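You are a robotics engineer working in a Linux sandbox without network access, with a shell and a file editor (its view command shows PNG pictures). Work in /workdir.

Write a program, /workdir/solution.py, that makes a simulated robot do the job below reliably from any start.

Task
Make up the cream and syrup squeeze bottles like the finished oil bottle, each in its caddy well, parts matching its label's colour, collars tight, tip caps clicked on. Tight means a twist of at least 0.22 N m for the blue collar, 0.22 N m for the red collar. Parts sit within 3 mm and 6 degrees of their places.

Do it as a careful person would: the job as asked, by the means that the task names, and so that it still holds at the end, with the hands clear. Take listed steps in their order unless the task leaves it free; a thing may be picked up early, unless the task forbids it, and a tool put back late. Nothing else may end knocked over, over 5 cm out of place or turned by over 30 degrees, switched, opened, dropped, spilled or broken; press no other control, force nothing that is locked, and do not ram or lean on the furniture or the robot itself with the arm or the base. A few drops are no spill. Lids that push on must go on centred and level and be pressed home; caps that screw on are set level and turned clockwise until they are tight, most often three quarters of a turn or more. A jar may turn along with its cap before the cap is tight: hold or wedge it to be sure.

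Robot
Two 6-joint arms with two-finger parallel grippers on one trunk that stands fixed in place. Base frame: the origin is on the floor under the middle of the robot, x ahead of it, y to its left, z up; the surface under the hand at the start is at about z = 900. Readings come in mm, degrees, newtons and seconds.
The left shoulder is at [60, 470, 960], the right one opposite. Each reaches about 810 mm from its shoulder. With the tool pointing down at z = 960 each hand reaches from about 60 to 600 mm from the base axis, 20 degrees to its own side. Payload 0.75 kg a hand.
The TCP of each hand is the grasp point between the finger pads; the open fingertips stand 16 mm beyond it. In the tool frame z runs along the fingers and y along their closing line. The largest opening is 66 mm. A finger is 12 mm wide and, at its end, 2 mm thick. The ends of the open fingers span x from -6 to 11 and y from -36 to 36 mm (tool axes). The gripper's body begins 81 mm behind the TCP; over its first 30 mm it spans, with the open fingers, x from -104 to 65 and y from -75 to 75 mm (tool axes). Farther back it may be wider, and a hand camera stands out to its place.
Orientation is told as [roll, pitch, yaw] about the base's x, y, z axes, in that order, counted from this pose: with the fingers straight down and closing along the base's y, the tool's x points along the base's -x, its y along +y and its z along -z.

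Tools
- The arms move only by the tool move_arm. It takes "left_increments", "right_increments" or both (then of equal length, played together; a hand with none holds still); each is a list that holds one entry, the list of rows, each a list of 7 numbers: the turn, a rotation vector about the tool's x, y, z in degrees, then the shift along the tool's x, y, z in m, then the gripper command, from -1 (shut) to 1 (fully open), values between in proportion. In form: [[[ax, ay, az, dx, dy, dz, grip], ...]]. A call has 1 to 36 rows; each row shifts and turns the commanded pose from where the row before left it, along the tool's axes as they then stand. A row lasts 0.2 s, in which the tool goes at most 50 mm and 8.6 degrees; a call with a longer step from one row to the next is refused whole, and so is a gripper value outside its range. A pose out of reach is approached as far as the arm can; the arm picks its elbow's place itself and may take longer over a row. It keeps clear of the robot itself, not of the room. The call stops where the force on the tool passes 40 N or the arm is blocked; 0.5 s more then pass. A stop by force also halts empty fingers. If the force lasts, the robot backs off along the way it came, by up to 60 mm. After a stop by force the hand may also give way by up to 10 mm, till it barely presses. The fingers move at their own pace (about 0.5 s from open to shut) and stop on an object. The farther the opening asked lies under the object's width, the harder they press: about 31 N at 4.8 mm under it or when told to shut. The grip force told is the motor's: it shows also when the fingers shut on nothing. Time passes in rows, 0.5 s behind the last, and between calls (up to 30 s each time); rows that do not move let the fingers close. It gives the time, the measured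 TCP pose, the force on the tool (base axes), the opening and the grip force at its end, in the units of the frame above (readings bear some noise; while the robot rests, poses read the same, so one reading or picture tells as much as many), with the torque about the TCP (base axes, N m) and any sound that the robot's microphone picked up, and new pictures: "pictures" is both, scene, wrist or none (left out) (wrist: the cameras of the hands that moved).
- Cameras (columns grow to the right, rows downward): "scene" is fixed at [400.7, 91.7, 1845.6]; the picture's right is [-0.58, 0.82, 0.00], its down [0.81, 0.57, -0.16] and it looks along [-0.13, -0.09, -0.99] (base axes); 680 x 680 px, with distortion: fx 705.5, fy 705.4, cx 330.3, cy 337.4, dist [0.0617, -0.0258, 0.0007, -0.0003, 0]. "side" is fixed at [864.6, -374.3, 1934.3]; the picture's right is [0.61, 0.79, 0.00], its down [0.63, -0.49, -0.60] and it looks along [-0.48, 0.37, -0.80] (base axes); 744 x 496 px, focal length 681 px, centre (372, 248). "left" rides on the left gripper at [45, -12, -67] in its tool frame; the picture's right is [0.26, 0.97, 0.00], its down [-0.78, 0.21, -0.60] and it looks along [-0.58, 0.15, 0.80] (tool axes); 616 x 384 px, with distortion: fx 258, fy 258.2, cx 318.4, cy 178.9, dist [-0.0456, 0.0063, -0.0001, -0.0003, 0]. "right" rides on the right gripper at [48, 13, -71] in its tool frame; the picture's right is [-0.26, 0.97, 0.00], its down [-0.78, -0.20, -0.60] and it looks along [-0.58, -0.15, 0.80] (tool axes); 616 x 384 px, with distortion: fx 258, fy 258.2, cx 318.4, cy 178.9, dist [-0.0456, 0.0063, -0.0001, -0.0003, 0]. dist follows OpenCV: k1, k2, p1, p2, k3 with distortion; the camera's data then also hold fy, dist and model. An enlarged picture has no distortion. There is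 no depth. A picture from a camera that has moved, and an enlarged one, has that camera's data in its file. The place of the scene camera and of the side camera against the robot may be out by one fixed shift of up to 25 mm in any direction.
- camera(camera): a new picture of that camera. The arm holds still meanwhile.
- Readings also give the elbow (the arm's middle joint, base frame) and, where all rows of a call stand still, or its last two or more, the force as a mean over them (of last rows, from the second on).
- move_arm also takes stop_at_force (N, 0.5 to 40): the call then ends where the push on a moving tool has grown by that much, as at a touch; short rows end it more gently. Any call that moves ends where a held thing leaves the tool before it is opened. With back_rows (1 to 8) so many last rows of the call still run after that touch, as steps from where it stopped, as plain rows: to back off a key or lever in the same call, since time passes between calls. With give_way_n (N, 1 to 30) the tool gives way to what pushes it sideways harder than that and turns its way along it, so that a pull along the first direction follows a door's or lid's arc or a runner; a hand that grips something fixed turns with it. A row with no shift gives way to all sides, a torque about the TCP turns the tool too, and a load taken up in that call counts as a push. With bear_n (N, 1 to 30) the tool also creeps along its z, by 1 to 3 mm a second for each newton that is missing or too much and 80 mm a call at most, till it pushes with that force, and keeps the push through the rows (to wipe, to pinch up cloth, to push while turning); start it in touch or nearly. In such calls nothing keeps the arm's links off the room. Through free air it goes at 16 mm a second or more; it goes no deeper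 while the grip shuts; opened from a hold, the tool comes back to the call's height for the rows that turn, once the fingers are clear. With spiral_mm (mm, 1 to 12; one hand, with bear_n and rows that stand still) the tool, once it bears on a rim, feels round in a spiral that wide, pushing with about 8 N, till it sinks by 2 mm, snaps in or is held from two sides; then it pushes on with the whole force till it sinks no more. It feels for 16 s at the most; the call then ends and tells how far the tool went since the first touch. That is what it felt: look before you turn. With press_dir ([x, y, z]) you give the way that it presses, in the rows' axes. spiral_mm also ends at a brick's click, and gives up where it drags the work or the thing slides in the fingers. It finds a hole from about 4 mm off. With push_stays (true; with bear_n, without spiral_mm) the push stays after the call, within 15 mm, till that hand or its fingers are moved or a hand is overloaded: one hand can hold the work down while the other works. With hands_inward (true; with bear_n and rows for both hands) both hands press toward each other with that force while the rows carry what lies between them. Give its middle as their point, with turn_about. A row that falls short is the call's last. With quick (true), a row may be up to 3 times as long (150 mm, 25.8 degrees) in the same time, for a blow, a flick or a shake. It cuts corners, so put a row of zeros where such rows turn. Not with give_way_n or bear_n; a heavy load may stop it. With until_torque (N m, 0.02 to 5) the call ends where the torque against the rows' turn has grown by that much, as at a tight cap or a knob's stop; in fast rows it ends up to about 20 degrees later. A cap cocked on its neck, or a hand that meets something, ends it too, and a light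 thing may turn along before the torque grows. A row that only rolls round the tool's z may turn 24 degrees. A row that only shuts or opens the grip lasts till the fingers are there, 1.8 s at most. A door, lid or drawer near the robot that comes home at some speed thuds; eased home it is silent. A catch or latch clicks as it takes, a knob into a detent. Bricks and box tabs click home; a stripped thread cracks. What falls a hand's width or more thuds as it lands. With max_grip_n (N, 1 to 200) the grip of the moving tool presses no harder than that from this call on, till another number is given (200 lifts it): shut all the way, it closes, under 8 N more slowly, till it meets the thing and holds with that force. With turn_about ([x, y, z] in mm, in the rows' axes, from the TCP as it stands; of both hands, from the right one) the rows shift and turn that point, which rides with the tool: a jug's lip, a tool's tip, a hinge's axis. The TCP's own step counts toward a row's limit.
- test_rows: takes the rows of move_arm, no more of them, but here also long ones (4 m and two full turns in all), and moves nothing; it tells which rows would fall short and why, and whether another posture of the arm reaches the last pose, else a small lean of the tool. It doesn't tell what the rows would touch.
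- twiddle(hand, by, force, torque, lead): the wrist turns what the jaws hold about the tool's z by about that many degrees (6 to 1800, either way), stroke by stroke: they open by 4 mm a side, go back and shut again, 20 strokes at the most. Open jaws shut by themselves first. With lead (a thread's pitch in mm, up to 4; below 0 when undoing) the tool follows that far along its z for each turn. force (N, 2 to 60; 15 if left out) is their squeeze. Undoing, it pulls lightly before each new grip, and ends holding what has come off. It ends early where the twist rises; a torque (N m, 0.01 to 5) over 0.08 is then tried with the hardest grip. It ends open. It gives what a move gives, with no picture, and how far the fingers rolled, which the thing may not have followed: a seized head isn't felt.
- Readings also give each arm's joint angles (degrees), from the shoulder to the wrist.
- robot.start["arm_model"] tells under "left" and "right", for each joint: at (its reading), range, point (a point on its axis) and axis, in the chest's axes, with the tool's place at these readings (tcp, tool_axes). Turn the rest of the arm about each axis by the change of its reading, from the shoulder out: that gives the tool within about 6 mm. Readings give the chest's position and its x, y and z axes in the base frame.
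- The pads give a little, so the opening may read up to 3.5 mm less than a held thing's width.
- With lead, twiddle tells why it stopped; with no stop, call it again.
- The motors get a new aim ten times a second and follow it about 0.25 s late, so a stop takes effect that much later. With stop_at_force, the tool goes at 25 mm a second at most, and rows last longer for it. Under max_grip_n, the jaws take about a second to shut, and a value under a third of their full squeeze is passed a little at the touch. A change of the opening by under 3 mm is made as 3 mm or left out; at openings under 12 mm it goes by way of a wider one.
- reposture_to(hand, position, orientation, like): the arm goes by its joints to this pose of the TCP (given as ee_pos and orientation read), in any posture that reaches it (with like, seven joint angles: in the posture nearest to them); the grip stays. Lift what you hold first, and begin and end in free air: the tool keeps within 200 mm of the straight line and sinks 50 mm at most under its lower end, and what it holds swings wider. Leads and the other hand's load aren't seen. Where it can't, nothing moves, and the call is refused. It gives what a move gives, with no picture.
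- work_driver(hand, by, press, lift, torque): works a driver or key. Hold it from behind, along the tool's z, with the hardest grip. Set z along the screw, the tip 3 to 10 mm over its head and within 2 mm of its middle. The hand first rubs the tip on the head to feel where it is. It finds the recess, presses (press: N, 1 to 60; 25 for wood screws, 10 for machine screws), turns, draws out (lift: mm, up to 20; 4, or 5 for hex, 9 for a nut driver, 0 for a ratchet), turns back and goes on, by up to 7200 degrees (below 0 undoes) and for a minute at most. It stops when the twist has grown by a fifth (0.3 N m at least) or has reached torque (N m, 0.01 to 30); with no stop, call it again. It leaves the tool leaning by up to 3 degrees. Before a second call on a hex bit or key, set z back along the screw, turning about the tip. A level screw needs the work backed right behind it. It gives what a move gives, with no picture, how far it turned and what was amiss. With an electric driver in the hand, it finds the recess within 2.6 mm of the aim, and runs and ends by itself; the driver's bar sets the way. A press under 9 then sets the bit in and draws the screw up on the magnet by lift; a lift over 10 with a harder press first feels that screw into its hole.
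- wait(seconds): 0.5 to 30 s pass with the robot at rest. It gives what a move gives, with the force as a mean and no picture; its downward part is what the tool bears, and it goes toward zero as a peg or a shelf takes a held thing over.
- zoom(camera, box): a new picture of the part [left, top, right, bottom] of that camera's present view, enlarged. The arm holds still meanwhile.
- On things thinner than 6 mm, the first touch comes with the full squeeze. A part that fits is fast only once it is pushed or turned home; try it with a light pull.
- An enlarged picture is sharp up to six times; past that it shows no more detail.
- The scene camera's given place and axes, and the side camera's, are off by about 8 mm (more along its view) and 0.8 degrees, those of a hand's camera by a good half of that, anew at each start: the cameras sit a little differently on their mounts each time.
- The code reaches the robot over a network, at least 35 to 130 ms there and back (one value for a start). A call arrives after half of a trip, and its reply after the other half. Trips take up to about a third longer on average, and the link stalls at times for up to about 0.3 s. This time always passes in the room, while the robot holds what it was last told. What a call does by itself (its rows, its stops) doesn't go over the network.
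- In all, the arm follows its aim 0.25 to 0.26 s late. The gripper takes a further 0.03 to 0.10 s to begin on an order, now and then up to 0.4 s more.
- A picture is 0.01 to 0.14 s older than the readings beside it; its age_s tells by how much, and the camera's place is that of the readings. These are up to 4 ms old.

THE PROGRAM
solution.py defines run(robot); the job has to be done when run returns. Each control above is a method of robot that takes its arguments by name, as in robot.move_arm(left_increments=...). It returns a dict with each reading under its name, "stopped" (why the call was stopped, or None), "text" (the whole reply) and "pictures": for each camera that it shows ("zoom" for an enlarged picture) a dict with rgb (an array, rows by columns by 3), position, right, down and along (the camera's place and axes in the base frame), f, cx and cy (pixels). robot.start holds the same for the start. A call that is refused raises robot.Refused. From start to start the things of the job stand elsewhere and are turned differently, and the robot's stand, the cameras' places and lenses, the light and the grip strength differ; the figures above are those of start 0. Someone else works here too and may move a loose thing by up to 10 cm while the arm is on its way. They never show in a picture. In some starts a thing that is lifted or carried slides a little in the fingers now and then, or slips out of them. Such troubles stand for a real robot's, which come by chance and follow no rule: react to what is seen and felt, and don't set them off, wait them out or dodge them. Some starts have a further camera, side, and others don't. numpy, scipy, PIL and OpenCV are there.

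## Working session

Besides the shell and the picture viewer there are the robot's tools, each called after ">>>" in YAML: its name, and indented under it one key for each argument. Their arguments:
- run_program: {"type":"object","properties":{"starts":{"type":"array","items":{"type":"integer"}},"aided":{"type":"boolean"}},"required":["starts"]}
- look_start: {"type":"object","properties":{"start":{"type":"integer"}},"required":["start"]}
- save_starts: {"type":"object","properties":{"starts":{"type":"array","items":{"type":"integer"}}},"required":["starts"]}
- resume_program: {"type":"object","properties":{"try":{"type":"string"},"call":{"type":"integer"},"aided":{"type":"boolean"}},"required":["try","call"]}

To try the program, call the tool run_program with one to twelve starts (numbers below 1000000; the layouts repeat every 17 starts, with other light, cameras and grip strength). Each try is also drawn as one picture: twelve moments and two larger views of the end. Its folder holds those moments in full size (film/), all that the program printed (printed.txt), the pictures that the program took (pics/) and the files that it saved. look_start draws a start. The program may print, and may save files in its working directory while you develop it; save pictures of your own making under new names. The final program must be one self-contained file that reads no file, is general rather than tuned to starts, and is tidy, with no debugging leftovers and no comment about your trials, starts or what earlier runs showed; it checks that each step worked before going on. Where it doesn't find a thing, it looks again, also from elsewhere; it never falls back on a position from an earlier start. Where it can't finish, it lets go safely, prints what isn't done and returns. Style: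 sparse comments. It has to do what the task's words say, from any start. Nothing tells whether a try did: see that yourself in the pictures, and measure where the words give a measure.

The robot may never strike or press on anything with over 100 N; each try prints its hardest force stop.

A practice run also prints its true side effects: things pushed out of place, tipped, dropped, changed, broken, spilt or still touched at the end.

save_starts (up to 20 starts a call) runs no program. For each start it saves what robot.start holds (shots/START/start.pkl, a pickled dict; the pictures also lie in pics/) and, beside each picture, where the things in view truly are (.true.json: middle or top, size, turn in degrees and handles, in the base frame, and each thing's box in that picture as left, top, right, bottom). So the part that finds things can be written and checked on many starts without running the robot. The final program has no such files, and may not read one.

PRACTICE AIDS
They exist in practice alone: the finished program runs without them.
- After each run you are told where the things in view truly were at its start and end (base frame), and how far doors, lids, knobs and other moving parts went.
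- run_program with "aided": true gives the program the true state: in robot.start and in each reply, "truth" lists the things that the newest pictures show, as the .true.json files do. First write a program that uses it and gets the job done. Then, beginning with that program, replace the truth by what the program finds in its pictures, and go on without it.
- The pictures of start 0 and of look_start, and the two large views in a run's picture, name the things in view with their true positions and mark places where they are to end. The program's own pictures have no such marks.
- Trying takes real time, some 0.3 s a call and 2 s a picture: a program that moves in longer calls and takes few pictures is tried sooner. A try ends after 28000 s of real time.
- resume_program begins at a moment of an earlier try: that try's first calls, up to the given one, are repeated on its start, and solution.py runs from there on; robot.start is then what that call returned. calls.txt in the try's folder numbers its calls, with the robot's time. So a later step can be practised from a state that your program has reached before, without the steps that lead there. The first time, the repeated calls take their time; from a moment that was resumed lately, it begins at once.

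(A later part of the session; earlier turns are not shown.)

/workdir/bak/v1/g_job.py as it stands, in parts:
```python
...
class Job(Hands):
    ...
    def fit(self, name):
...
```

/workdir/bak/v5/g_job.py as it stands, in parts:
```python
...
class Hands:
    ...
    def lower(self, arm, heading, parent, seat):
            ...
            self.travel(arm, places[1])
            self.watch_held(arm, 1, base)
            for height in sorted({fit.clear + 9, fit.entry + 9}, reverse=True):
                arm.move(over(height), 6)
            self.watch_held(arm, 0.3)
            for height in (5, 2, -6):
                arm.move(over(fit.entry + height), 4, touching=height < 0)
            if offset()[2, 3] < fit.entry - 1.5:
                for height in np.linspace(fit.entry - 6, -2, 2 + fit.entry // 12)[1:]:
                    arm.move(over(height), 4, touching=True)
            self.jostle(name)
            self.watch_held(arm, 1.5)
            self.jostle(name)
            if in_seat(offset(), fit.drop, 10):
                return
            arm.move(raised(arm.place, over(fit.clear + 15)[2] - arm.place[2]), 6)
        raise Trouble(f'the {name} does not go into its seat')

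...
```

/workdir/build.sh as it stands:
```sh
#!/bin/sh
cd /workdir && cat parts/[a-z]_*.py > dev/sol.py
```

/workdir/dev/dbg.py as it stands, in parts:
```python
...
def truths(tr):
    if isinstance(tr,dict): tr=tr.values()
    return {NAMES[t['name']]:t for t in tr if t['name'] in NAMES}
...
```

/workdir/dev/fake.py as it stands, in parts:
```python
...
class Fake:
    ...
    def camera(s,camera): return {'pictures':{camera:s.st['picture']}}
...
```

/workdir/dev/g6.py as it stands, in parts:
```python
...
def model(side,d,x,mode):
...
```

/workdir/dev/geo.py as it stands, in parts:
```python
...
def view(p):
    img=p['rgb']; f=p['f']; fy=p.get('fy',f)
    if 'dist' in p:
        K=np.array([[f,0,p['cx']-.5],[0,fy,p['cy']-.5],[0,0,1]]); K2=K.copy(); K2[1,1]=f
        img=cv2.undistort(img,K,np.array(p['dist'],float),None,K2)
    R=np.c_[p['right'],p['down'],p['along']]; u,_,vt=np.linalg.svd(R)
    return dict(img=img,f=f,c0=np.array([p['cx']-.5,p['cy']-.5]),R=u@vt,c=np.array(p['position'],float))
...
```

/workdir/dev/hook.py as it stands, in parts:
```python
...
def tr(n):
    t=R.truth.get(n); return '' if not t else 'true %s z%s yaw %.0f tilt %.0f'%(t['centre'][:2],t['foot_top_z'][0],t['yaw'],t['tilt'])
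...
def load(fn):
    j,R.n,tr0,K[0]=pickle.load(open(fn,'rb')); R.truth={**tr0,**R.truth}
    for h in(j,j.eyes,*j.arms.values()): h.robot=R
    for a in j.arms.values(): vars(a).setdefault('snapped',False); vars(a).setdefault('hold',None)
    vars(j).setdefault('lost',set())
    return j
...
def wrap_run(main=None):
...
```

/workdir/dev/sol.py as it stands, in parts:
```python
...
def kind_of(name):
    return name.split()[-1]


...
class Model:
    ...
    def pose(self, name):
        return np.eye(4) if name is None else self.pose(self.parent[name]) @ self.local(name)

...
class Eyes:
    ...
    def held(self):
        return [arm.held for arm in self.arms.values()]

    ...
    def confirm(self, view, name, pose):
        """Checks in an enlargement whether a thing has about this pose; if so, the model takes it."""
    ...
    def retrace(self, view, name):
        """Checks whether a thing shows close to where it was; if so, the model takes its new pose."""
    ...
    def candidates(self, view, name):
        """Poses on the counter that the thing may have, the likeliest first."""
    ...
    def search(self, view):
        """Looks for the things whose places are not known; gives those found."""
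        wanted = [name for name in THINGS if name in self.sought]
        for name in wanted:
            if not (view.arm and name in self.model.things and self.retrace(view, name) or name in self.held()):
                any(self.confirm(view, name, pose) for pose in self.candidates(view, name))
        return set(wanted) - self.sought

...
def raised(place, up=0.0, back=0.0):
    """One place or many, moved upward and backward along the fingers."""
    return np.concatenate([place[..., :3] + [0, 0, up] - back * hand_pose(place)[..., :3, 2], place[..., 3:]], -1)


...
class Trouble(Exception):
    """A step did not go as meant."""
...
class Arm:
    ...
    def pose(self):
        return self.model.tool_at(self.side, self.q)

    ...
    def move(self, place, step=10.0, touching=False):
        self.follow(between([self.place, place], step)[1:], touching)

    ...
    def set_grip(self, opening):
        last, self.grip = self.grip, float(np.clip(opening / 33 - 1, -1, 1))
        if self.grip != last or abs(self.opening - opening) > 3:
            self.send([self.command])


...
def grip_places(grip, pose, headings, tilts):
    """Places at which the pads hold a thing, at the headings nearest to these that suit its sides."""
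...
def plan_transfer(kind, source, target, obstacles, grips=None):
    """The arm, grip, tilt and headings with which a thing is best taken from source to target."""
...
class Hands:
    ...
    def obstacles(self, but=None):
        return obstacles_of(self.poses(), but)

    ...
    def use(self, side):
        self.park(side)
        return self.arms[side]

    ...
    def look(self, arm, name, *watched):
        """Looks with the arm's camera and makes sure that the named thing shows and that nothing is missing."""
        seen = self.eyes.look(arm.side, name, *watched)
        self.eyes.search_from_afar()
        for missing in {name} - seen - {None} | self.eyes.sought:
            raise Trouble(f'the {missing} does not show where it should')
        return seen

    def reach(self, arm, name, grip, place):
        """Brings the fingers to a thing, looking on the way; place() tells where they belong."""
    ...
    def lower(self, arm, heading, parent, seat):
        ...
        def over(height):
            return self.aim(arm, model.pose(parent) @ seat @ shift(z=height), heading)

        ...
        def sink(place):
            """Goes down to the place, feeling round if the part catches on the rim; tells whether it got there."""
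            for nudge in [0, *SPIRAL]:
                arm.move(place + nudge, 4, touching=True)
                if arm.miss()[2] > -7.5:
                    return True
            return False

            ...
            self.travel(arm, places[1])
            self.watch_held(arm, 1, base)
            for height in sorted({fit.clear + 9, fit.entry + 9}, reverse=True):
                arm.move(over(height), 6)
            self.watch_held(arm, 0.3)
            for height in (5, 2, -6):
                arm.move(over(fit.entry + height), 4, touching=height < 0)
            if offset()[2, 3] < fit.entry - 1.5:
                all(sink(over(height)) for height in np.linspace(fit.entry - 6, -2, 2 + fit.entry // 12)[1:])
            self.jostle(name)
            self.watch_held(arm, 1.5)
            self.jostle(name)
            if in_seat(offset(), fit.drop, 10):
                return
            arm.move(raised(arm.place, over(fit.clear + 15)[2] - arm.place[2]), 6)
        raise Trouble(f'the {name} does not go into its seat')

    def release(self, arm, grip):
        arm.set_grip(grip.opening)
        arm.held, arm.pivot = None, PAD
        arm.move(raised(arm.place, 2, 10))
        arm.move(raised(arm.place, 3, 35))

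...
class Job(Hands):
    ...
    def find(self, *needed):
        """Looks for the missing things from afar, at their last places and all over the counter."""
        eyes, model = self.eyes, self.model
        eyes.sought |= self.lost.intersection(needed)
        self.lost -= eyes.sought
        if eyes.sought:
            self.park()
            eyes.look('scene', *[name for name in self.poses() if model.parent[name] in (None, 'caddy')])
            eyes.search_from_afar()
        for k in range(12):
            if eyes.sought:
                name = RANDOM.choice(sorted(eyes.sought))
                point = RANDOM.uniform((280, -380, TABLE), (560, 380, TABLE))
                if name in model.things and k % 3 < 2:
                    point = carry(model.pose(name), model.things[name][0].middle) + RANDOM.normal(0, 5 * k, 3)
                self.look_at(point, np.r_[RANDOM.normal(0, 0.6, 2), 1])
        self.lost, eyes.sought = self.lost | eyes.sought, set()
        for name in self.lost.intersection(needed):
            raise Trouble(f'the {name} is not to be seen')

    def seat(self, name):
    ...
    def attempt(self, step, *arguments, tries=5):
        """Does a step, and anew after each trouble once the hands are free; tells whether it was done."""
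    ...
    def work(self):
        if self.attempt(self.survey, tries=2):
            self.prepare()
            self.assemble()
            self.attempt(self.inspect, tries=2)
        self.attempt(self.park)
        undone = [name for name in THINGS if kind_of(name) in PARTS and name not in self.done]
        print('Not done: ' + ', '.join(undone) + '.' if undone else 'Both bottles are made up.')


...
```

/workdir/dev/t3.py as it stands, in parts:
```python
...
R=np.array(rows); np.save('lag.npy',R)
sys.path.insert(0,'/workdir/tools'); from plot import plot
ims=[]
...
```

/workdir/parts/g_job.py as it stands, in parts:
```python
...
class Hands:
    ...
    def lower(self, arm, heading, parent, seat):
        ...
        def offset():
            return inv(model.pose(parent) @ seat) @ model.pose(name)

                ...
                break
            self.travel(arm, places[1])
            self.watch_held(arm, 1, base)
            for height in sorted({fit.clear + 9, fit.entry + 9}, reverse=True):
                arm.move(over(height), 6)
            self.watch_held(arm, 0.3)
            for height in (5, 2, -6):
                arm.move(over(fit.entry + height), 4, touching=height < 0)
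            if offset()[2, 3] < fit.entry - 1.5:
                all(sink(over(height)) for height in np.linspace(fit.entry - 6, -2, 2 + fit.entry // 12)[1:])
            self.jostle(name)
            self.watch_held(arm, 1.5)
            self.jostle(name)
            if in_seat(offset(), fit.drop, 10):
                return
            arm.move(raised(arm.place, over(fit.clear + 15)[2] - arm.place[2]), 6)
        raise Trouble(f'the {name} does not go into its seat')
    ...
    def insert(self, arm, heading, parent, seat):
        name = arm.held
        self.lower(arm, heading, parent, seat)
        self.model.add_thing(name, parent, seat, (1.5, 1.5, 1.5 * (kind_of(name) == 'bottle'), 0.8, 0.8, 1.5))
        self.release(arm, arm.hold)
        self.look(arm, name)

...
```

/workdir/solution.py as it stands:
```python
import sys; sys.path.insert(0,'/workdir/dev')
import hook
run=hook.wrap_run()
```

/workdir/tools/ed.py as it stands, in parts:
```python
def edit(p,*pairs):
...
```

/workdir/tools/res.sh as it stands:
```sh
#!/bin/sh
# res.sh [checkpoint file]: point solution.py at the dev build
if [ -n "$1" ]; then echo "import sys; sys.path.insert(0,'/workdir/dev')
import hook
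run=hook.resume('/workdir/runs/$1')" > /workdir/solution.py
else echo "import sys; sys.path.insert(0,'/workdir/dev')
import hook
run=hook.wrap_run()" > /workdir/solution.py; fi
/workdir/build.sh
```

```bash
cd /workdir; sed -n 279,385p runs/025_start327/log.txt | cut -c1-200
```

```text
[257 428s] == transfer red bottle {'cost': 6.2, 'side': 'left', 'grip': 78.5, 'tilt': 49.0, 'take': -21.1, 'put': -76.1, 'spot': None} (checkpoint 257) real 742s cpu 86s pics 70
[259 433s]     l 13 [ 276.2  -77.7 1065.2  -21.1   49. ] miss [-1.07 -1.63  1.2 ] turn 0.9 F [-0.4  5.   0.6] Tz 0.13 w65.3 ++--++ 
[260 433s]   pic67 left ccad:0.91/1.1 bcol:0.73/0.8 rcol:0.93/0.6 bbot:0.94/0.8 rbot:0.79/0.4 S14 
[261 436s]     l 5 [ 329.1  -98.  1016.   -21.2   49. ] miss [ 1.13  0.59 -0.2 ] turn 0.2 F [-5.3 14.4 -2.5] Tz 0.21 w65.3 -+-+-- 
[262 436s]   pic68 left ccad:0.75/0.5 rcol:0.95/0.6 bbot:0.90/0.5 rbot:0.77/0.7 S6 
[262 436s]     red bottle in None local [ 367.05 -112.3   900.  ] lean 0.0 | at [ 367.05 -112.3   900.  ] lean 0.0 | true [364.0, -109.0] z900.0 yaw 158 tilt 0
[263 438s]     l 3 [ 346.5 -104.3  999.6  -21.3   49. ] miss [ 0.74  0.53 -0.64] turn 0.3 F [-5.2 16.3 -1.6] Tz 0.19 w65.3 -+-+-- 
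[264 439s]     l 2 [ 355.  -107.6  991.8  -21.3   49. ] miss [ 0.84 -0.11 -0.25] turn 0.1 F [-4.7 15.1 -2.1] Tz 0.22 w65.3 -+-+-- 
[265 440s]     l 1 [ 360.6 -109.8  986.5  -21.3   49. ] miss [ 0.33  0.44 -0.51] turn 0.3 F [-4.5 12.  -0.4] Tz 0.19 w65.3 -+-+-- 
[267 444s]     l 5 [ 360.6 -109.8 1011.5  -21.3   49. ] miss [-0.75  0.34  6.66] turn 0.7 F [-5.4 18.1 -5.4] Tz -0.13 w46.5 ++-++- 
[268 444s]   pic69 left ccad:0.75/0.4 rcol:1.00/0.5 bbot:0.93/0.5 rbot:0.86/0.2 S5 
[268 444s]     red bottle in left tool local [62.66  0.6  61.12] lean 130.3 | at [ 366.2  -110.57  917.36] lean 1.5 | true [364.0, -109.0] z917.0 yaw 159 tilt 1
[270 456s]     l 43 [ 434.7  199.4 1043.3  -75.5   49.7] miss [ 4.47 -4.86  3.78] turn 1.5 F [ 1.7 -1.5  1.9] Tz -0.19 w46.5 -+++-- 
[271 456s]   pic70 left rbot:0.66/1.5 rcap:1.00/1.2 S4 
[271 456s]     red bottle in left tool local [64.05  0.13 60.92] lean 128.9 | at [431.   199.25 951.11] lean 2.7 | true [427.0, 199.0] z951.0 yaw 105 tilt 1
[272 460s]     l 5 [ 370.3  169.4 1044.1  -75.3   51.1] miss [ 0.39 -1.39  6.25] turn 0.8 F [ 8.9 -3.6 -1.2] Tz -0.23 w46.5 +-++-+ 
[273 460s]   pic71 left ccad:1.00/0.6 rbot:0.74/0.1 bcap:0.79/0.9 S2 
[273 460s]     red bottle in left tool local [64.05  0.18 61.  ] lean 128.8 | at [371.69 162.73 949.72] lean 0.8 | true [367.0, 166.0] z950.0 yaw 105 tilt 2
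[274 465s]     l 13 [ 455.7  119.6 1039.1  -75.1   51.2] miss [ 0.5  -1.62 -3.74] turn 0.2 F [ 1.6 -1.   2.4] Tz -0.18 w46.5 ++++-- 
[275 465s]   pic72 left ccad:1.00/0.6 rbot:0.72/0.3 rcap:1.00/0.6 S5 
[275 465s]     red bottle in left tool local [64.14 -0.01 60.84] lean 128.8 | at [456.47 114.3  954.64] lean 0.3 | true [452.0, 117.0] z954.0 yaw 105 tilt 2
[276 467s]     l 2 [ 456.2  119.6 1033.1  -75.    51.2] miss [ 0.04 -0.43 -0.33] turn 0.2 F [0.6 0.2 1.4] Tz -0.19 w46.5 ++++-- 
[277 467s]   pic73 left ccad:1.00/0.2 rbot:0.77/0.1 rcap:1.00/0.3 S1 
[277 467s]     red bottle in left tool local [64.2   0.04 60.79] lean 128.7 | at [457.82 112.81 945.64] lean 0.1 | true [453.0, 116.0] z945.0 yaw 105 tilt 2
[278 469s]     l 1 [ 456.2  119.5 1029.1  -75.1   51.3] miss [0.72 1.35 0.49] turn 0.5 F [1.  0.7 1.3] Tz -0.19 w46.5 ++++-- 
[279 470s]     l 1 [ 456.2  119.5 1026.1  -75.1   51.3] miss [ 0.61 -0.54  0.55] turn 0.3 F [-4.9  3.5 -2.2] Tz -0.11 w46.5 ++---+ 
[280 471s]     l 2 [ 456.2  119.5 1018.1  -75.1   51.3] miss [-0.62  0.33 -4.55] turn 1.0 F [1.1 2.6 7.6] Tz -0.32 w46.5 -+++-- T
[281 471s]   pic74 left ccad:1.00/0.6 rbot:0.74/0.1 rcap:1.00/0.5 S1 
[281 471s]     red bottle in left tool local [64.28 -0.03 60.69] lean 128.6 | at [458.1  112.73 934.37] lean 0.7 | true [454.0, 116.0] z934.0 yaw 105 tilt 3
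[282 474s]     l 4 [ 456.2  119.5 1039.1  -75.1   51.3] miss [ 0.86 -1.13  6.36] turn 0.8 F [-1.  -0.8 -8.9] Tz 0.21 w46.5 +---++ 
[283 476s]     l 1 [ 456.3  119.8 1039.1  -74.8   51.4] miss [-1.57 -0.79 -1.2 ] turn 0.3 F [11.3 -4.1 -0.5] Tz -0.18 w46.5 +-+--+ 
[284 476s]   pic75 left ccad:1.00/0.8 rbot:0.75/0.1 rcap:1.00/0.8 S1 
[284 476s]     red bottle in left tool local [64.34  0.06 60.62] lean 128.5 | at [459.5  113.8  952.61] lean 0.2 | true [454.0, 117.0] z952.0 yaw 105 tilt 2
[285 478s]     l 2 [ 456.4  119.9 1033.1  -75.1   51.5] miss [-1.08 -0.39 -3.12] turn 0.3 F [ 1.6 -0.2  1.8] Tz -0.18 w46.5 -+++-- 
[286 478s]   pic76 left ccad:1.00/0.6 rbot:0.71/0.0 rcap:1.00/0.6 S1 
[286 478s]     red bottle in left tool local [64.34  0.01 60.62] lean 128.5 | at [458.94 113.79 948.45] lean 0.2 | true [454.0, 116.0] z947.0 yaw 105 tilt 2
[287 480s]     l 2 [ 456.4  119.9 1029.1  -75.    51.5] miss [-0.69 -0.22 -1.49] turn 0.3 F [1.3 0.4 1.5] Tz -0.21 w46.5 ++++-- 
[288 481s]     l 1 [ 456.4  119.9 1026.1  -75.    51.5] miss [ 0.9   1.59 -0.25] turn 0.3 F [ 1.1 -0.7  1.7] Tz -0.19 w46.5 -+++-- 
[289 482s]     l 2 [ 456.4  119.9 1018.1  -75.    51.5] miss [ 0.5   2.22 -4.84] turn 0.7 F [0.7 0.  6.5] Tz -0.20 w46.5 -+++-- T
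[290 482s]   pic77 left ccad:0.92/0.9 rbot:0.71/0.1 rcap:0.96/0.7 S2 
[290 482s]     red bottle in left tool local [64.27 -0.02 60.68] lean 128.6 | at [457.27 110.67 934.6 ] lean 0.9 | true [453.0, 113.0] z934.0 yaw 105 tilt 3
[291 485s]     l 4 [ 456.4  119.9 1039.1  -75.    51.5] miss [1.67 0.06 3.82] turn 0.5 F [-1.1 -1.  -8.1] Tz 0.21 w46.5 ----++ 
[292 487s]     l 1 [ 456.7  119.9 1039.1  -75.1   51.4] miss [ 1.3  -0.15  0.91] turn 0.2 F [ 0.6 -1.3 -6.5] Tz 0.12 w46.5 ----++ 
[293 487s]   pic78 left ccad:1.00/0.8 rbot:0.75/0.1 rcap:1.00/0.8 S1 
[293 487s]     red bottle in left tool local [64.32  0.03 60.62] lean 128.6 | at [457.36 113.37 950.53] lean 0.2 | true [452.0, 116.0] z950.0 yaw 105 tilt 2
[294 488s]     l 2 [ 456.4  119.8 1033.1  -75.1   51.4] miss [-2.83  0.54 -4.85] turn 0.6 F [0.4 0.3 1.5] Tz -0.20 w46.5 ++---+ 
[295 488s]   pic79 left ccad:1.00/0.8 rbot:0.72/0.0 rcap:1.00/0.8 S5 
[295 488s]     red bottle in left tool local [64.35  0.03 60.62] lean 128.5 | at [460.42 112.61 950.2 ] lean 0.5 | true [455.0, 115.0] z949.0 yaw 105 tilt 3
[296 490s]     l 1 [ 456.6  120.  1029.1  -75.2   51.5] miss [-0.64 -0.53  0.63] turn 0.2 F [ 1.5 -0.2  1.2] Tz -0.19 w46.5 ++++-- 
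[297 491s]     l 1 [ 456.6  120.  1026.1  -75.2   51.5] miss [ 0.26 -1.25  0.68] turn 0.2 F [1.7 0.6 2.3] Tz -0.19 w46.5 ++++-- 
[298 493s]     l 3 [ 456.6  120.  1018.1  -75.2   51.5] miss [ 0.01  2.14 -5.2 ] turn 0.4 F [0.7 1.6 4.6] Tz -0.09 w46.5 ++++-- T
[299 493s]   pic80 left ccad:1.00/1.0 rbot:0.76/0.1 rcap:1.00/0.8 S2 
[299 493s]     red bottle in left tool local [64.26  0.05 60.63] lean 128.6 | at [458.06 110.89 934.92] lean 0.7 | true [453.0, 113.0] z934.0 yaw 105 tilt 3
[300 495s]     l 4 [ 456.6  120.  1039.   -75.2   51.5] miss [2.35 0.72 3.  ] turn 0.5 F [-0.9 -0.2 -8.8] Tz 0.19 w46.5 ----++ 
[300 495s] TROUBLE the red bottle does not go into its seat
[302 504s]     l 18 [ 370.2  152.1 1018.  -135.6   51.4] miss [-0.12  0.53 -2.84] turn 0.3 F [2.  0.2 0.8] Tz -0.14 w46.5 +++--- 
[303 504s]   pic81 left ccad:0.95/1.1 bcol:0.92/1.1 bbot:0.96/1.6 rbot:0.72/1.1 rcap:1.00/0.8 S9 
[304 507s]     l 5 [ 370.1  151.  1001.7 -134.9   50.5] miss [-0.08 -0.25  1.17] turn 0.4 F [ 3.4 -0.9  1.1] Tz -0.15 w46.5 +++--- 
[305 508s]     l 2 [ 370.1  151.   993.7 -134.9   50.5] miss [ 0.69  0.96 -1.74] turn 0.4 F [ 2.1 -0.1  1.3] Tz -0.12 w46.5 +++--- 
[306 509s]     l 3 [ 370.1  151.   984.7 -134.9   50.5] miss [-0.78 -0.46 -2.95] turn 0.6 F [1.3 1.7 5.5] Tz -0.16 w46.5 -++--- T
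[308 512s]     l 2 [ 375.5  156.5  993.  -134.9   50.5] miss [1.62 1.22 1.52] turn 0.4 F [-9.2  2.8 -1.9] Tz 0.21 w65.3 -+--++ 
[309 513s]     l 4 [ 394.6  175.6 1018.3 -134.9   50.5] miss [ 0.68  0.95 -1.45] turn 0.2 F [-11.5   5.1  -2.4] Tz 0.18 w65.3 -+--++ 
[310 513s]   pic82 left ccad:0.94/0.6 bcol:1.00/0.6 bbot:0.94/0.6 rbot:0.90/1.0 rcap:1.00/0.8 S3 
[310 513s]     red bottle in None local [364.94 146.8  900.  ] lean 0.0 | at [364.94 146.8  900.  ] lean 0.0 | true [360.0, 148.0] z900.0 yaw 45 tilt 0
[310 513s] == transfer red bottle {'cost': 0.6, 'side': 'left', 'grip': 78.5, 'tilt': 35.0, 'take': -45.8, 'put': -76.2, 'spot': None} (checkpoint 310) real 881s cpu 107s pics 86
[311 522s]     l 31 [ 313.6  199.6 1086.3  -45.8   35. ] miss [-2.09 -1.08 -5.77] turn 1.2 F [ 2.  -0.2 -3.3] Tz -0.03 w65.3 +---++ 
[312 522s]   pic83 left ccad:0.90/1.5 goil:0.82/0.9 bcol:0.81/1.5 rcol:0.80/1.4 bnoz:0.79/1.5 rnoz:0.88/1.5 bbot:0.91/1.6 rbot:0.87/1.7 bcap:1.00/1.4 rcap:0.75/1.5 S14 
[313 526s]     l 6 [ 343.5  168.4 1024.8  -45.5   35. ] miss [ 0.46  0.75 -1.94] turn 0.5 F [1.1 1.2 5.3] Tz -0.01 w65.3 +++--+ 
[314 526s]   pic84 left ccad:0.91/0.4 goil:0.98/0.7 bcol:0.91/0.5 rcol:0.80/0.4 bnoz:0.87/0.6 rnoz:0.92/0.4 bbot:0.92/0.4 rbot:0.86/0.4 bcap:0.96/0.8 S7 
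[314 526s]     red bottle in None local [365.2  146.41 900.  ] lean 0.0 | at [365.2  146.41 900.  ] lean 0.0 | true [360.0, 148.0] z900.0 yaw 45 tilt 0
[315 528s]     l 3 [ 353.8  158.  1004.3  -45.5   35. ] miss [-0.17  1.36 -2.35] turn 0.4 F [-1.8  0.8  3.1] Tz -0.01 w65.3 -+-+-- 
[316 529s]     l 2 [358.6 153.1 994.5 -45.5  35. ] miss [-0.5  -0.36 -0.06] turn 0.2 F [-1.   2.2  1.3] Tz 0.04 w65.3 -+---- 
[317 530s]     l 1 [361.8 149.8 988.  -45.5  35. ] miss [-0.23 -0.48 -0.69] turn 0.0 F [-1.2  2.   2.5] Tz 0.03 w65.3 ++---+ 
[319 533s]     l 5 [ 361.8  149.8 1013.   -45.5   35. ] miss [ 1.23 -1.46  5.89] turn 0.7 F [ 0.7 -0.4 -8. ] Tz -0.01 w46.5 +--++- 
[320 533s]   pic85 left ccad:0.94/0.9 goil:0.87/0.9 bcol:0.93/0.8 bnoz:0.86/0.8 bbot:0.67/0.9 rbot:0.85/0.5 bcap:0.94/0.7 S7 
[320 533s]     red bottle in left tool local [47.48  0.25 74.89] lean 144.3 | at [363.26 149.03 918.68] lean 1.3 | true [358.0, 150.0] z919.0 yaw 45 tilt 1
[321 539s]     l 13 [ 442.2  181.1 1044.5  -76.8   35.7] miss [0.3  0.02 0.04] turn 0.5 F [-0.2  0.2  1. ] Tz -0.09 w46.5 -+++-- 
[322 539s]   pic86 left rbot:0.92/0.2 S0 
[322 539s]     red bottle in left tool local [47.6   0.08 74.92] lean 144.3 | at [442.69 176.24 955.56] lean 0.5 | true [438.0, 178.0] z955.0 yaw 14 tilt 0
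[323 544s]     l 9 [ 376.5  153.3 1044.6  -76.4   35.7] miss [-1.35 -0.62  1.3 ] turn 0.4 F [-2.5  1.2 -1.2] Tz 0.00 w46.5 ++++-- 
[324 544s]   pic87 left ccad:0.93/0.5 bcol:0.84/0.5 bnoz:1.00/0.5 rbot:0.91/0.1 bcap:0.95/0.5 S2 
[324 544s]     red bottle in left tool local [47.58  0.11 74.97] lean 144.3 | at [378.74 148.65 954.44] lean 0.1 | true [373.0, 151.0] z954.0 yaw 15 tilt 1
[325 550s]     l 13 [ 456.9  118.7 1039.6  -76.4   35.7] miss [-0.59 -0.26 -0.8 ] turn 0.3 F [ 1.7 -1.7  3. ] Tz -0.11 w46.5 -+++-- 
[326 550s]   pic88 left ccad:1.00/0.5 rbot:0.92/0.1 rcap:0.94/0.7 S2 
[326 550s]     red bottle in left tool local [47.51  0.05 74.99] lean 144.4 | at [458.45 113.99 951.25] lean 0.3 | true [453.0, 116.0] z951.0 yaw 14 tilt 0
[327 552s]     l 2 [ 457.   118.7 1033.6  -76.3   35.6] miss [-1.1  -1.08  0.14] turn 0.4 F [2.2 0.5 1.5] Tz -0.13 w46.5 ++++-- 
[328 552s]   pic89 left ccad:1.00/0.4 rbot:0.91/0.1 bcap:0.89/0.5 S5 
[328 552s]     red bottle in left tool local [47.55  0.05 74.95] lean 144.3 | at [458.87 114.95 945.12] lean 0.4 | true [454.0, 117.0] z945.0 yaw 15 tilt 0
[329 554s]     l 2 [ 457.   118.7 1029.6  -76.2   35.7] miss [ 0.48 -0.79  0.37] turn 0.6 F [ 2.8 -1.4  1.6] Tz -0.11 w46.5 ++++-- 
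[330 555s]     l 1 [ 457.   118.7 1026.6  -76.2   35.7] miss [ 0.94  0.71 -0.78] turn 0.5 F [ 1.5 -1.1  2.8] Tz -0.15 w46.5 -+++-- 
[331 556s]     l 2 [ 457.   118.7 1018.6  -76.2   35.7] miss [-0.2   0.99 -3.41] turn 0.8 F [ 3.6  0.7 12.6] Tz -0.30 w46.5 -+++-- T
[332 558s]     l 2 [ 457.   118.7 1010.6  -76.2   35.7] miss [ -0.39   0.97 -11.43] turn 0.9 F [ 0.2  4.2 15. ] Tz -0.29 w46.5 ++++-- T
[333 559s]     l 1 [ 458.5  118.7 1010.6  -76.2   35.7] miss [ 0.72 -1.34  1.53] turn 1.0 F [-3.2  2.4 -2. ] Tz 0.00 w46.5 +++--- T
[334 560s]     l 3 [ 457.   118.7 1002.6  -76.2   35.7] miss [-0.39 -0.38 -0.24] turn 1.0 F [ 1.3 -0.5  2. ] Tz -0.10 w46.5 ++++-- T
[335 561s]     l 2 [457.  118.7 994.6 -76.2  35.7] miss [-0.16  0.13 -1.87] turn 0.3 F [ 3.  -0.9  9.6] Tz -0.17 w46.5 -+++-- T
[336 561s]   pic90 left ccad:0.94/1.1 bcol:0.70/0.9 bnoz:0.98/0.9 rbot:0.94/1.1 bcap:0.98/0.8 S3 
[336 561s]     red bottle in left tool local [48.38 -0.27 74.35] lean 143.6 | at [457.05 115.15 907.99] lean 1.2 | true [453.0, 116.0] z908.0 yaw 14 tilt 0
[338 565s]     l 2 [ 455.6  124.4 1004.7  -76.2   35.7] miss [ 0.84  1.39 -2.31] turn 0.5 F [ 3.7 -3.1 -3.2] Tz 0.12 w65.3 ----++ 
[339 566s]     l 4 [ 450.7  144.2 1036.2  -76.2   35.7] miss [1.19 0.33 1.54] turn 0.2 F [ 0.3 -0.4 -5. ] Tz 0.09 w65.3 ----++ 
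[340 566s]   pic91 left ccad:1.00/0.7 bcol:0.86/1.0 bnoz:1.00/1.0 bbot:0.71/0.8 rbot:0.83/1.0 bcap:0.97/1.1 rcap:1.00/0.9 S5 
[340 566s]     red bottle in caddy local [-48.91  -0.18   7.38] lean 0.7 | at [457.93 114.57 907.38] lean 0.7 | true [453.0, 116.0] z908.0 yaw 14 tilt 0
[340 566s] == transfer red nozzle {'cost': 19.2, 'side': 'right', 'grip': 22, 'tilt': 56.0, 'take': 59.1, 'put': 55.7, 'spot': None} (checkpoint 340) real 971s cpu 121s pics 95
[341 575s]     l 29 [ 230.  450. 1160.    0.   10.] miss [0.62 3.07 2.79] turn 0.8 F [ 1.9 -1.6 -5.3] Tz 0.00 w65.3 ---++- 
[343 583s]     r 25 [ 450.7 -248.4  996.2   59.1   56. ] miss [ 3.32 -3.35  1.88] turn 0.6 F [-8.6 -1.3 -0.7] Tz -0.20 w38.0 -+-++- 
[344 583s]   pic92 right ccad:0.89/2.8 rcol:0.92/2.4 rnoz:0.92/2.3 bbot:0.98/2.6 rbot:0.93/3.5 rcap:1.00/2.0 S21 
[345 587s]     r 7 [ 482.3 -195.2  954.3   59.1   56. ] miss [ 1.68 -0.38  0.09] turn 0.5 F [-8.8 -5.5  1.2] Tz 0.26 w38.0 ++-+-- 
[346 587s]   pic93 right rcol:0.90/0.8 rnoz:0.78/0.7 bbot:1.00/0.8 rbot:1.00/0.9 rcap:0.95/0.6 S6 FAILED {'caddy': 0.52}
```

```bash
cd /workdir; python3 - <<'E'
import sys; sys.path.insert(0,'/workdir/tools'); from ed import edit
edit('g_job.py',("            if offset()[2, 3] < fit.entry - 1.5:","            if kind_of(name) == 'bottle' or offset()[2, 3] < fit.entry - 1.5:"))
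E
sed -n '/== transfer red cap/,/== transfer blue/p' runs/025_start317/log.txt | cut -c1-200 | tail -52; cat dev/scen2.py | head -50
```

```text
[263 475s]     r 1 [ 515.3  -20.2 1102.1   44.6   48.3] miss [-0.49  0.72 -4.23] turn 0.5 F [0.9 0.2 4. ] Tz 0.04 w13.7 +++--+ 
[264 475s]   pic68 right goil:0.81/0.3 rcol:0.97/0.2 rnoz:0.98/0.3 bbot:0.93/0.3 rcap:0.93/0.3 S6 
[264 475s]     red cap in right tool local [11.05  0.04 18.89] lean 132.2 | at [ 519.9   -16.55 1085.97] lean 1.2 | true [525.0, -15.0] z1086.0 yaw 161 tilt 0
[265 476s]     r 1 [ 515.   -20.3 1098.1   44.6   48.1] miss [-0.79 -0.35 -0.05] turn 0.3 F [-1.1 -1.4  2. ] Tz 0.03 w13.7 +++--+ 
[266 478s]     r 1 [ 515.   -20.3 1095.1   44.6   48.1] miss [ 0.15 -0.48  2.31] turn 0.5 F [1.2 2.5 4. ] Tz -0.01 w13.7 -+++-- 
[267 479s]     r 2 [ 515.1  -20.3 1087.1   44.6   48.1] miss [-1.21  0.35  0.02] turn 0.7 F [4.4 2.6 5.1] Tz 0.02 w13.7 +++--+ T
[268 480s]     r 2 [ 515.1  -20.2 1082.6   44.6   48.1] miss [ 0.78  0.7  -7.27] turn 0.6 F [15.7 13.   5.1] Tz 0.04 w13.7 +-++-- T
[269 481s]     r 2 [ 515.1  -20.2 1078.1   44.6   48.1] miss [  0.61   0.05 -10.  ] turn 0.9 F [13.6 12.5  5.8] Tz -0.01 w13.7 +-++-- T
[270 482s]     r 1 [ 516.6  -20.2 1078.1   44.6   48.1] miss [-0.45 -0.4  -3.41] turn 0.3 F [-13.  -10.9  -3.1] Tz -0.02 w13.7 -+-++- T
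[271 482s]   pic69 right goil:0.84/0.4 rcol:0.97/1.1 rnoz:1.00/1.2 bbot:0.91/0.5 rcap:0.94/0.2 S2 
[271 482s]     red cap in right tool local [11.01  0.21 18.95] lean 132.1 | at [ 521.08  -15.13 1060.75] lean 0.6 | true [526.0, -13.0] z1061.0 yaw 161 tilt 1
[273 486s]     r 2 [ 511.3  -25.5 1086.8   44.6   48.1] miss [-1.07 -0.3  -7.11] turn 0.2 F [13.7 13.2  4.5] Tz -0.02 w36.5 +-+-+- 
[274 487s]     r 4 [ 492.8  -43.8 1113.2   44.6   48.1] miss [-0.08 -0.32 -5.56] turn 1.0 F [12.4 11.2  3.9] Tz 0.01 w36.5 +-+-+- 
[275 487s]   pic70 right goil:0.81/0.4 rcol:0.99/1.4 rnoz:0.92/1.4 bbot:0.94/0.4 rcap:0.98/2.9 S4 
[275 487s]     red cap in red nozzle local [-0.32  0.31 38.31] lean 1.1 | at [ 519.58  -15.94 1061.  ] lean 1.4 | true [525.0, -14.0] z1061.0 yaw 159 tilt 0
[275 487s] == click red cap (checkpoint 275) real 850s cpu 100s pics 74
[277 491s]     r 1 [ 489.9  -45.  1133.5   44.7   49. ] miss [0.65 0.57 2.72] turn 0.5 F [ 3.5  3.4 -3.6] Tz -0.07 w0.0 +--+++ 
[278 491s]   pic71 right goil:0.87/0.1 rcol:0.94/0.2 rnoz:0.91/0.2 bbot:0.94/0.1 rcap:0.92/0.2 S1 
[278 491s]     red cap in red nozzle local [-0.41  0.29 38.34] lean 1.2 | at [ 519.53  -16.11 1061.03] lean 1.6 | true [525.0, -14.0] z1061.0 yaw 159 tilt 0
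[279 493s]     r 3 [ 503.3  -32.  1117.1   44.7   49. ] miss [ 0.4  -0.59  5.66] turn 0.4 F [ -9.9 -10.1  -4.8] Tz 0.02 w0.0 ++-+-+ 
[280 494s]     r 2 [ 509.7  -25.6 1109.2   44.7   49. ] miss [0.49 0.28 1.6 ] turn 0.3 F [-11.  -11.6  -5.6] Tz 0.03 w0.0 -+---- 
[281 495s]     r 1 [ 514.   -21.4 1104.    44.7   49. ] miss [-0.45 -0.07  1.08] turn 0.2 F [-12.4 -11.7  -6.2] Tz 0.03 w0.0 -+---+ 
[282 496s]     r 1 [ 514.   -21.4 1100.    44.7   49. ] miss [-1.02 -0.42 -0.2 ] turn 0.4 F [4.7 3.2 5.6] Tz 0.06 w0.0 +++--+ 
[283 497s]     r 1 [ 514.   -21.4 1097.    44.7   49. ] miss [ 1.06 -0.15  1.26] turn 0.8 F [-6.4 -5.5 -2.1] Tz -0.04 w0.0 -++++- 
[284 498s]     r 1 [ 514.   -21.4 1094.    44.7   49. ] miss [ 0.53 -0.29 -1.86] turn 0.7 F [1.9 2.4 5.6] Tz 0.00 w0.0 -++--- T
[285 499s]     bear 1.0 miss [-6.7   0.74 -0.11] F [11.5  9.2 17.4] False
[286 501s]     r 3 [ 514.   -21.4 1105.    44.7   49. ] miss [-1.23  1.5  -0.17] turn 0.2 F [-12.7 -11.8  -6.7] Tz 0.02 w0.0 ++--++ 
[287 502s]     r 2 [ 508.6  -26.7 1113.5   44.7   49. ] miss [ 0.9  -1.35 -6.53] turn 1.0 F [13.1 12.8  4.7] Tz -0.08 w0.0 +-++++ 
[288 504s]     r 4 [ 489.9  -45.2 1139.5   44.7   49. ] miss [ 0.12  0.51 -3.17] turn 0.5 F [12.5 11.2  6.4] Tz 0.01 w0.0 --+-++ 
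[289 504s]   pic72 right goil:0.65/0.3 rcol:0.94/0.4 rnoz:1.00/0.4 bbot:0.85/0.2 rcap:0.99/0.6 S1 
[289 504s]     red cap in red nozzle local [-0.32  0.51 38.29] lean 1.0 | at [ 519.47  -15.7  1060.98] lean 1.3 | true [524.0, -14.0] z1061.0 yaw 157 tilt 0
[289 504s] TROUBLE the red cap did not click
[290 506s] == click red cap (checkpoint 290) real 871s cpu 102s pics 76
[292 508s]     r 1 [ 489.9  -44.8 1133.5   44.7   49. ] miss [ 0.05  0.76 -0.91] turn 0.4 F [12.1 12.5  7.3] Tz 0.03 w0.0 --++-- 
[293 508s]   pic73 right goil:0.81/0.2 rcol:0.93/0.2 rnoz:0.94/0.2 bbot:0.92/0.2 rcap:0.99/0.2 S1 
[293 508s]     red cap in red nozzle local [-0.16  0.54 38.27] lean 1.0 | at [ 519.47  -15.7  1060.96] lean 1.3 | true [524.0, -14.0] z1061.0 yaw 157 tilt 0
[294 510s]     r 3 [ 503.3  -31.5 1117.    44.7   49. ] miss [0.52 1.68 5.61] turn 0.5 F [-10.3 -10.4  -5.7] Tz 0.02 w0.0 ++---+ 
[295 512s]     r 2 [ 509.7  -25.2 1109.2   44.7   49. ] miss [-0.59  0.53  1.05] turn 0.1 F [-12.3 -12.5  -6.4] Tz -0.01 w0.0 ++---+ 
[296 513s]     r 1 [ 514.   -20.9 1103.9   44.7   49. ] miss [-0.77  1.14  0.99] turn 0.3 F [-10.7 -12.3  -5.6] Tz 0.05 w0.0 ++---+ 
[297 514s]     r 1 [ 514.   -20.9 1103.9   44.7   49. ] miss [-0.58 -1.79 -0.87] turn 0.3 F [-12.4 -12.6  -6.8] Tz 0.01 w0.0 ++-+++ 
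[298 515s]     r 1 [ 514.   -20.9 1103.9   44.7   49. ] miss [ 0.   -0.07  0.54] turn 0.4 F [-13.1 -11.4  -6.8] Tz -0.02 w0.0 -+-++- 
[299 516s]     r 1 [ 514.   -20.9 1099.9   44.7   49. ] miss [ 0.23 -1.43  0.55] turn 0.8 F [1.4 2.3 5.4] Tz -0.04 w0.0 -+++-- 
[300 517s] !! stopped=None | right joints allow a turn about the tool's z of: [170.0, -170.0] heard: snap
[300 517s]     r 1 [ 514.   -20.9 1096.9   44.7   49. ] miss [-0.24 -1.31  0.04] turn 0.3 F [14.9 13.9  4.8] Tz 0.09 w0.0 --+--+ 
[301 518s]     r 1 [ 514.   -20.9 1093.9   44.7   49. ] miss [-0.88 -0.09 -1.73] turn 0.1 F [14.1 13.4  5.2] Tz 0.06 w0.0 --+--+ T
[302 519s]     bear 1.0 miss [-1.57 -0.7  -1.08] F [ 9.   8.6 17. ] True
[303 521s]     r 3 [ 514.   -20.9 1104.9   44.7   49. ] miss [0.89 1.55 2.4 ] turn 0.4 F [-12.1 -10.5  -7.2] Tz -0.02 w0.0 -+-++- 
[304 522s]     r 2 [ 508.7  -26.2 1113.5   44.7   49. ] miss [ 1.14  2.28 -5.78] turn 0.4 F [14.7 13.6  6.6] Tz 0.03 w0.0 --++-- 
[305 524s]     r 4 [ 489.9  -44.8 1139.4   44.7   49. ] miss [-1.58 -2.3  -1.97] turn 0.7 F [12.2 12.1  4.6] Tz -0.03 w0.0 +-+++- 
[306 524s]   pic74 right goil:0.75/0.4 rcol:1.00/0.4 rnoz:1.00/0.4 bbot:0.85/0.4 rcap:0.99/0.3 S1 
[306 524s]     red cap in red nozzle local [-0.24  0.53 38.36] lean 1.0 | at [ 519.38  -15.84 1061.05] lean 1.3 | true [524.0, -14.0] z1061.0 yaw 157 tilt 0
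[307 526s] == transfer blue bottle {'cost': 46.0, 'side': 'left', 'grip': 118, 'tilt': 35.0, 'take': -32.2, 'put': -64.2, 'spot': array([419.,  54.])} (checkpoint 307) real 911s cpu 113s pics 78
"""practice: only the bottles, from a checkpoint"""
from hook import *
import hook
def mk(fn):
    def main(r):
        j=load(fn)
        for n in ('red bottle','blue bottle'): j.attempt(j.fit,n,tries=2)
    return wrap_run(main)
```

```bash
cd /workdir; cat > dev/t28.py <<'E'
from dbg import *
import glob
for d in sorted(glob.glob('/workdir/runs/02[35]_*')):
    L=pickle.load(open(d+'/log.pkl','rb')); T={}; H={'red':[], 'blue':[]}; sn=[]
    for i,(k,kw,r) in enumerate(L):
        if 'heard' in r.get('text','') and 'snap' in r['text']: sn.append(i+1)
        if r.get('truth'):
            t=truths(r['truth']); T.update(t)
    print(d[-12:],sn,[(T[c+' cap']['foot_top_z'],T[c+' nozzle']['foot_top_z'],T[c+' collar']['foot_top_z'][0]) for c in('red','blue')])
print(T['red cap'])
E
python3 dev/t28.py; cat > dev/scen3.py <<'E'
"""practice: light pull on a cap"""
from hook import *
import hook
def mk(fn,name):
    def main(r):
        j=load(fn); m=j.model; c=name.split()[0]
        plan=plan_transfer('cap',m.pose(name),m.pose(name),j.obstacles(name)); arm=j.use(plan.side)
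        j.reach(arm,name,plan.grip,lambda:grip_places(plan.grip,m.pose(name),plan.take,plan.tilt)); arm.set_grip(0)
        for k in range(4):
            arm.move(raised(arm.place,3),3); r.camera(camera=arm.side); r.camera(camera='scene')
            print(k,arm.opening,arm.force,[hook.tr(c+' '+p) for p in('cap','bottle')])
        arm.move(raised(arm.place,-12),3); j.release(arm,plan.grip)
    return wrap_run(main)
E
./build.sh; echo "import sys; sys.path.insert(0,'/workdir/dev')
import scen3
run=scen3.mk('/workdir/runs/025_start317/ck_307.pkl','red cap')" > solution.py
```

```text
023_start300 [306, 555] [([1060.0, 1078.0], [1023.0, 1073.0], 1021.0), ([1060.0, 1078.0], [1023.0, 1073.0], 1021.0)]
023_start301 [321, 539] [([1060.0, 1078.0], [1023.0, 1073.0], 1021.0), ([1060.0, 1078.0], [1023.0, 1073.0], 1021.0)]
023_start302 [263, 498] [([1060.0, 1078.0], [1023.0, 1073.0], 1021.0), ([1060.0, 1078.0], [1023.0, 1073.0], 1021.0)]
023_start303 [284, 480] [([1061.0, 1079.0], [1023.0, 1073.0], 1021.0), ([1060.0, 1078.0], [1023.0, 1073.0], 1021.0)]
023_start304 [286, 524] [([1060.0, 1078.0], [1023.0, 1073.0], 1021.0), ([1060.0, 1078.0], [1023.0, 1073.0], 1021.0)]
023_start305 [317, 528] [([1060.0, 1078.0], [1023.0, 1073.0], 1021.0), ([1061.0, 1079.0], [1023.0, 1073.0], 1021.0)]
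023_start306 [299, 499] [([1060.0, 1078.0], [1023.0, 1073.0], 1021.0), ([1060.0, 1078.0], [1023.0, 1073.0], 1021.0)]
023_start307 [] [([900.0, 918.0], [900.0, 950.0], 900.0), ([900.0, 918.0], [900.0, 950.0], 900.0)]
023_start308 [292, 547] [([1060.0, 1078.0], [1023.0, 1073.0], 1021.0), ([1060.0, 1078.0], [1023.0, 1073.0], 1021.0)]
023_start309 [254, 524] [([1060.0, 1078.0], [1023.0, 1073.0], 1021.0), ([1061.0, 1079.0], [1023.0, 1073.0], 1021.0)]
023_start310 [268, 534] [([1060.0, 1078.0], [1023.0, 1073.0], 1021.0), ([1060.0, 1078.0], [1023.0, 1073.0], 1021.0)]
023_start311 [310, 515] [([1060.0, 1078.0], [1023.0, 1073.0], 1021.0), ([1061.0, 1079.0], [1023.0, 1073.0], 1021.0)]
025_start226 [330, 571] [([1060.0, 1078.0], [1023.0, 1073.0], 1021.0), ([1060.0, 1078.0], [1023.0, 1073.0], 1021.0)]
025_start231 [280, 511] [([1060.0, 1078.0], [1023.0, 1073.0], 1021.0), ([1060.0, 1078.0], [1023.0, 1073.0], 1021.0)]
025_start307 [305, 552] [([1060.0, 1078.0], [1023.0, 1073.0], 1021.0), ([1060.0, 1078.0], [1023.0, 1073.0], 1021.0)]
025_start312 [268, 584] [([1060.0, 1078.0], [1023.0, 1073.0], 1021.0), ([1060.0, 1078.0], [1023.0, 1073.0], 1021.0)]
025_start313 [297, 505] [([1060.0, 1078.0], [1023.0, 1073.0], 1021.0), ([1060.0, 1078.0], [1023.0, 1073.0], 1021.0)]
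025_start314 [256, 487] [([1060.0, 1078.0], [1023.0, 1073.0], 1021.0), ([1060.0, 1078.0], [1023.0, 1073.0], 1021.0)]
025_start315 [286, 484] [([1060.0, 1078.0], [1023.0, 1073.0], 1021.0), ([1060.0, 1078.0], [1023.0, 1073.0], 1021.0)]
025_start316 [292, 527] [([1060.0, 1078.0], [1023.0, 1073.0], 1021.0), ([1060.0, 1078.0], [1023.0, 1073.0], 1021.0)]
025_start317 [300, 555] [([1061.0, 1079.0], [1023.0, 1073.0], 1021.0), ([1060.0, 1078.0], [1023.0, 1073.0], 1021.0)]
025_start318 [323, 535] [([1060.0, 1078.0], [1023.0, 1073.0], 1021.0), ([1061.0, 1079.0], [1023.0, 1073.0], 1021.0)]
025_start324 [272, 503] [([1060.0, 1078.0], [1023.0, 1073.0], 1021.0), ([1060.0, 1078.0], [1023.0, 1073.0], 1021.0)]
025_start327 [252, 567] [([1060.0, 1078.0], [1023.0, 1073.0], 1021.0), ([1060.0, 1078.0], [1023.0, 1073.0], 1021.0)]
{'name': 'red tip cap', 'centre': [454.0, 117.0, 1069.0], 'size': [15.0, 15.0, 18.0], 'yaw': -166.0, 'tilt': 0, 'foot_top_z': [1060.0, 1078.0]}
```

>>> resume_program:
  try: "025_start317"
  call: 307
  aided: true

```text
start 317: the program ran to its end; ended at 550 s after 25 calls; force stops 0; side effects: none; picture: runs/026_start317/film.png
truly, at the start (base frame, mm): stone caddy middle [511.0, -60.0, 918.0], turned 73.0 degrees; cream squeeze bottle middle [570.0, 107.0, 962.0], turned -17.0 degrees; blue nozzle middle [479.0, -289.0, 925.0], turned 80.0 degrees; syrup squeeze bottle middle [428.0, -210.0, 962.0], turned -90.0 degrees; red nozzle middle [371.0, -151.0, 925.0], turned 97.0 degrees; blue collar middle [385.0, 134.0, 908.0], turned 142.0 degrees; blue tip cap middle [392.0, -9.0, 909.0], turned -69.0 degrees; red collar middle [393.0, -319.0, 908.0], turned -149.0 degrees; red tip cap middle [541.0, -210.0, 909.0], turned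 121.0 degrees; finished oil bottle middle [515.0, 192.0, 985.0], turned -96.0 degrees
truly, at the end (base frame, mm): stone caddy middle [511.0, -60.0, 918.0], turned 73.0 degrees; cream squeeze bottle middle [570.0, 107.0, 962.0], turned -17.0 degrees; blue nozzle middle [479.0, -289.0, 925.0], turned 80.0 degrees; syrup squeeze bottle middle [526.0, -14.0, 970.0], turned -16.0 degrees; red nozzle middle [525.0, -14.0, 1048.0], turned 119.0 degrees; blue collar middle [385.0, 134.0, 908.0], turned 142.0 degrees; blue tip cap middle [392.0, -9.0, 909.0], turned -69.0 degrees; red collar middle [526.0, -14.0, 1029.0], turned -117.0 degrees; red tip cap middle [525.0, -14.0, 1070.0], turned 157.0 degrees; mug middle [710.0, -10.0, 947.0], turned 110.0 degrees; finished oil bottle middle [515.0, 192.0, 985.0], turned -96.0 degrees; tongs middle [736.0, -121.0, 915.0], turned 0.0 degrees; top baking cabinet drawer middle [527.0, -320.0, 779.0], slid to 0.0 (shut 0.0, open 475.0); dial middle [875.0, 105.0, 948.0], turned to 0.0 degrees (shut 0.0, open 355.0); steel vanilla cup middle [665.0, 332.0, 953.0], turned -90.0 degrees
truly, parts that move: top baking cabinet drawer slides from 0 (shut) to 475 (open) mm: 0 at the start, 0 to 0 on the way, 0 at the end; toaster oven door turns from 0 (shut) to 88 (open) degrees: -0 at the start, -0 to -0 on the way, -0 at the end; toaster oven temperature dial turns from 0 (shut) to 270 (open) degrees: 0 at the start, 0 to 0 on the way, 0 at the end; toaster oven timer dial turns from 0 (shut) to 270 (open) degrees: 0 at the start, 0 to 0 on the way, 0 at the end; second baking cabinet drawer slides from 0 (shut) to 475 (open) mm: 0 at the start, 0 to 0 on the way, 0 at the end; dial turns from 0 (shut) to 355 (open) degrees: 0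 at the start, 0 to 0 on the way, 0 at the end; third baking cabinet drawer slides from 0 (shut) to 475 (open) mm: 0 at the start, 0 to 0 on the way, 0 at the end
0 13.3 [-14.  -11.6  -4.4] ['true [525.0, -13.0] z1061.0 yaw 157 tilt 0', 'true [525.0, -14.0] z908.0 yaw -15 tilt 0']
1 13.3 [-14.1 -11.9  -6.4] ['true [525.0, -13.0] z1063.0 yaw 157 tilt 0', 'true [525.0, -14.0] z909.0 yaw -15 tilt 0']
2 13.3 [-13.4 -12.   -9.1] ['true [526.0, -13.0] z1069.0 yaw 157 tilt 0', 'true [526.0, -14.0] z915.0 yaw -15 tilt 0']
3 13.3 [-12.  -11.7  -9.8] ['true [525.0, -13.0] z1071.0 yaw 157 tilt 1', 'true [526.0, -14.0] z917.0 yaw -16 tilt 0']
[332 550s] end real 39s cpu 4s pics 10
```

```bash
cd /workdir; python3 - <<'E'
import sys; sys.path.insert(0,'/workdir/tools'); from ed import edit
edit('g_job.py',
("""        for missing in {name} - seen - {None} | self.eyes.sought:
            raise Trouble(f'the {missing} does not show where it should')
""","""        missing = ({name} - seen - {None}) | self.eyes.sought
        if missing:
            raise Trouble(f'the {min(missing)} does not show where it should')
"""),
("""                all(sink(over(height)) for height in np.linspace(fit.entry - 6, -2, 2 + fit.entry // 12)[1:])
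""","""                for height in np.linspace(fit.entry - 6, -2, 2 + fit.entry // 12)[1:]:
                    if not sink(over(height)):
                        break
"""))
edit('d_eyes.py',
("""            if not (view.arm and name in self.model.things and self.retrace(view, name) or name in self.held()):
                any(self.confirm(view, name, pose) for pose in self.candidates(view, name))
""","""            if (view.arm and name in self.model.things and self.retrace(view, name)) or name in self.held():
                continue
            for pose in self.candidates(view, name):
                if self.confirm(view, name, pose):
                    break
"""))
edit('h_job.py',
("""        for name in self.lost.intersection(needed):
            raise Trouble(f'the {name} is not to be seen')
""","""        missing = self.lost.intersection(needed)
        if missing:
            raise Trouble(f'the {min(missing)} is not to be seen')
"""),
("self.attempt(self.survey, tries=2)","self.attempt(self.survey, tries=3)"))
E
tools/res.sh; python3 -c "
import sys; sys.path.insert(0,'dev'); import sol; print('ok')"; awk 'length>120' dev/sol.py; mkdir -p bak/v7; cp parts/* bak/v7/
```

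```text
ok
```

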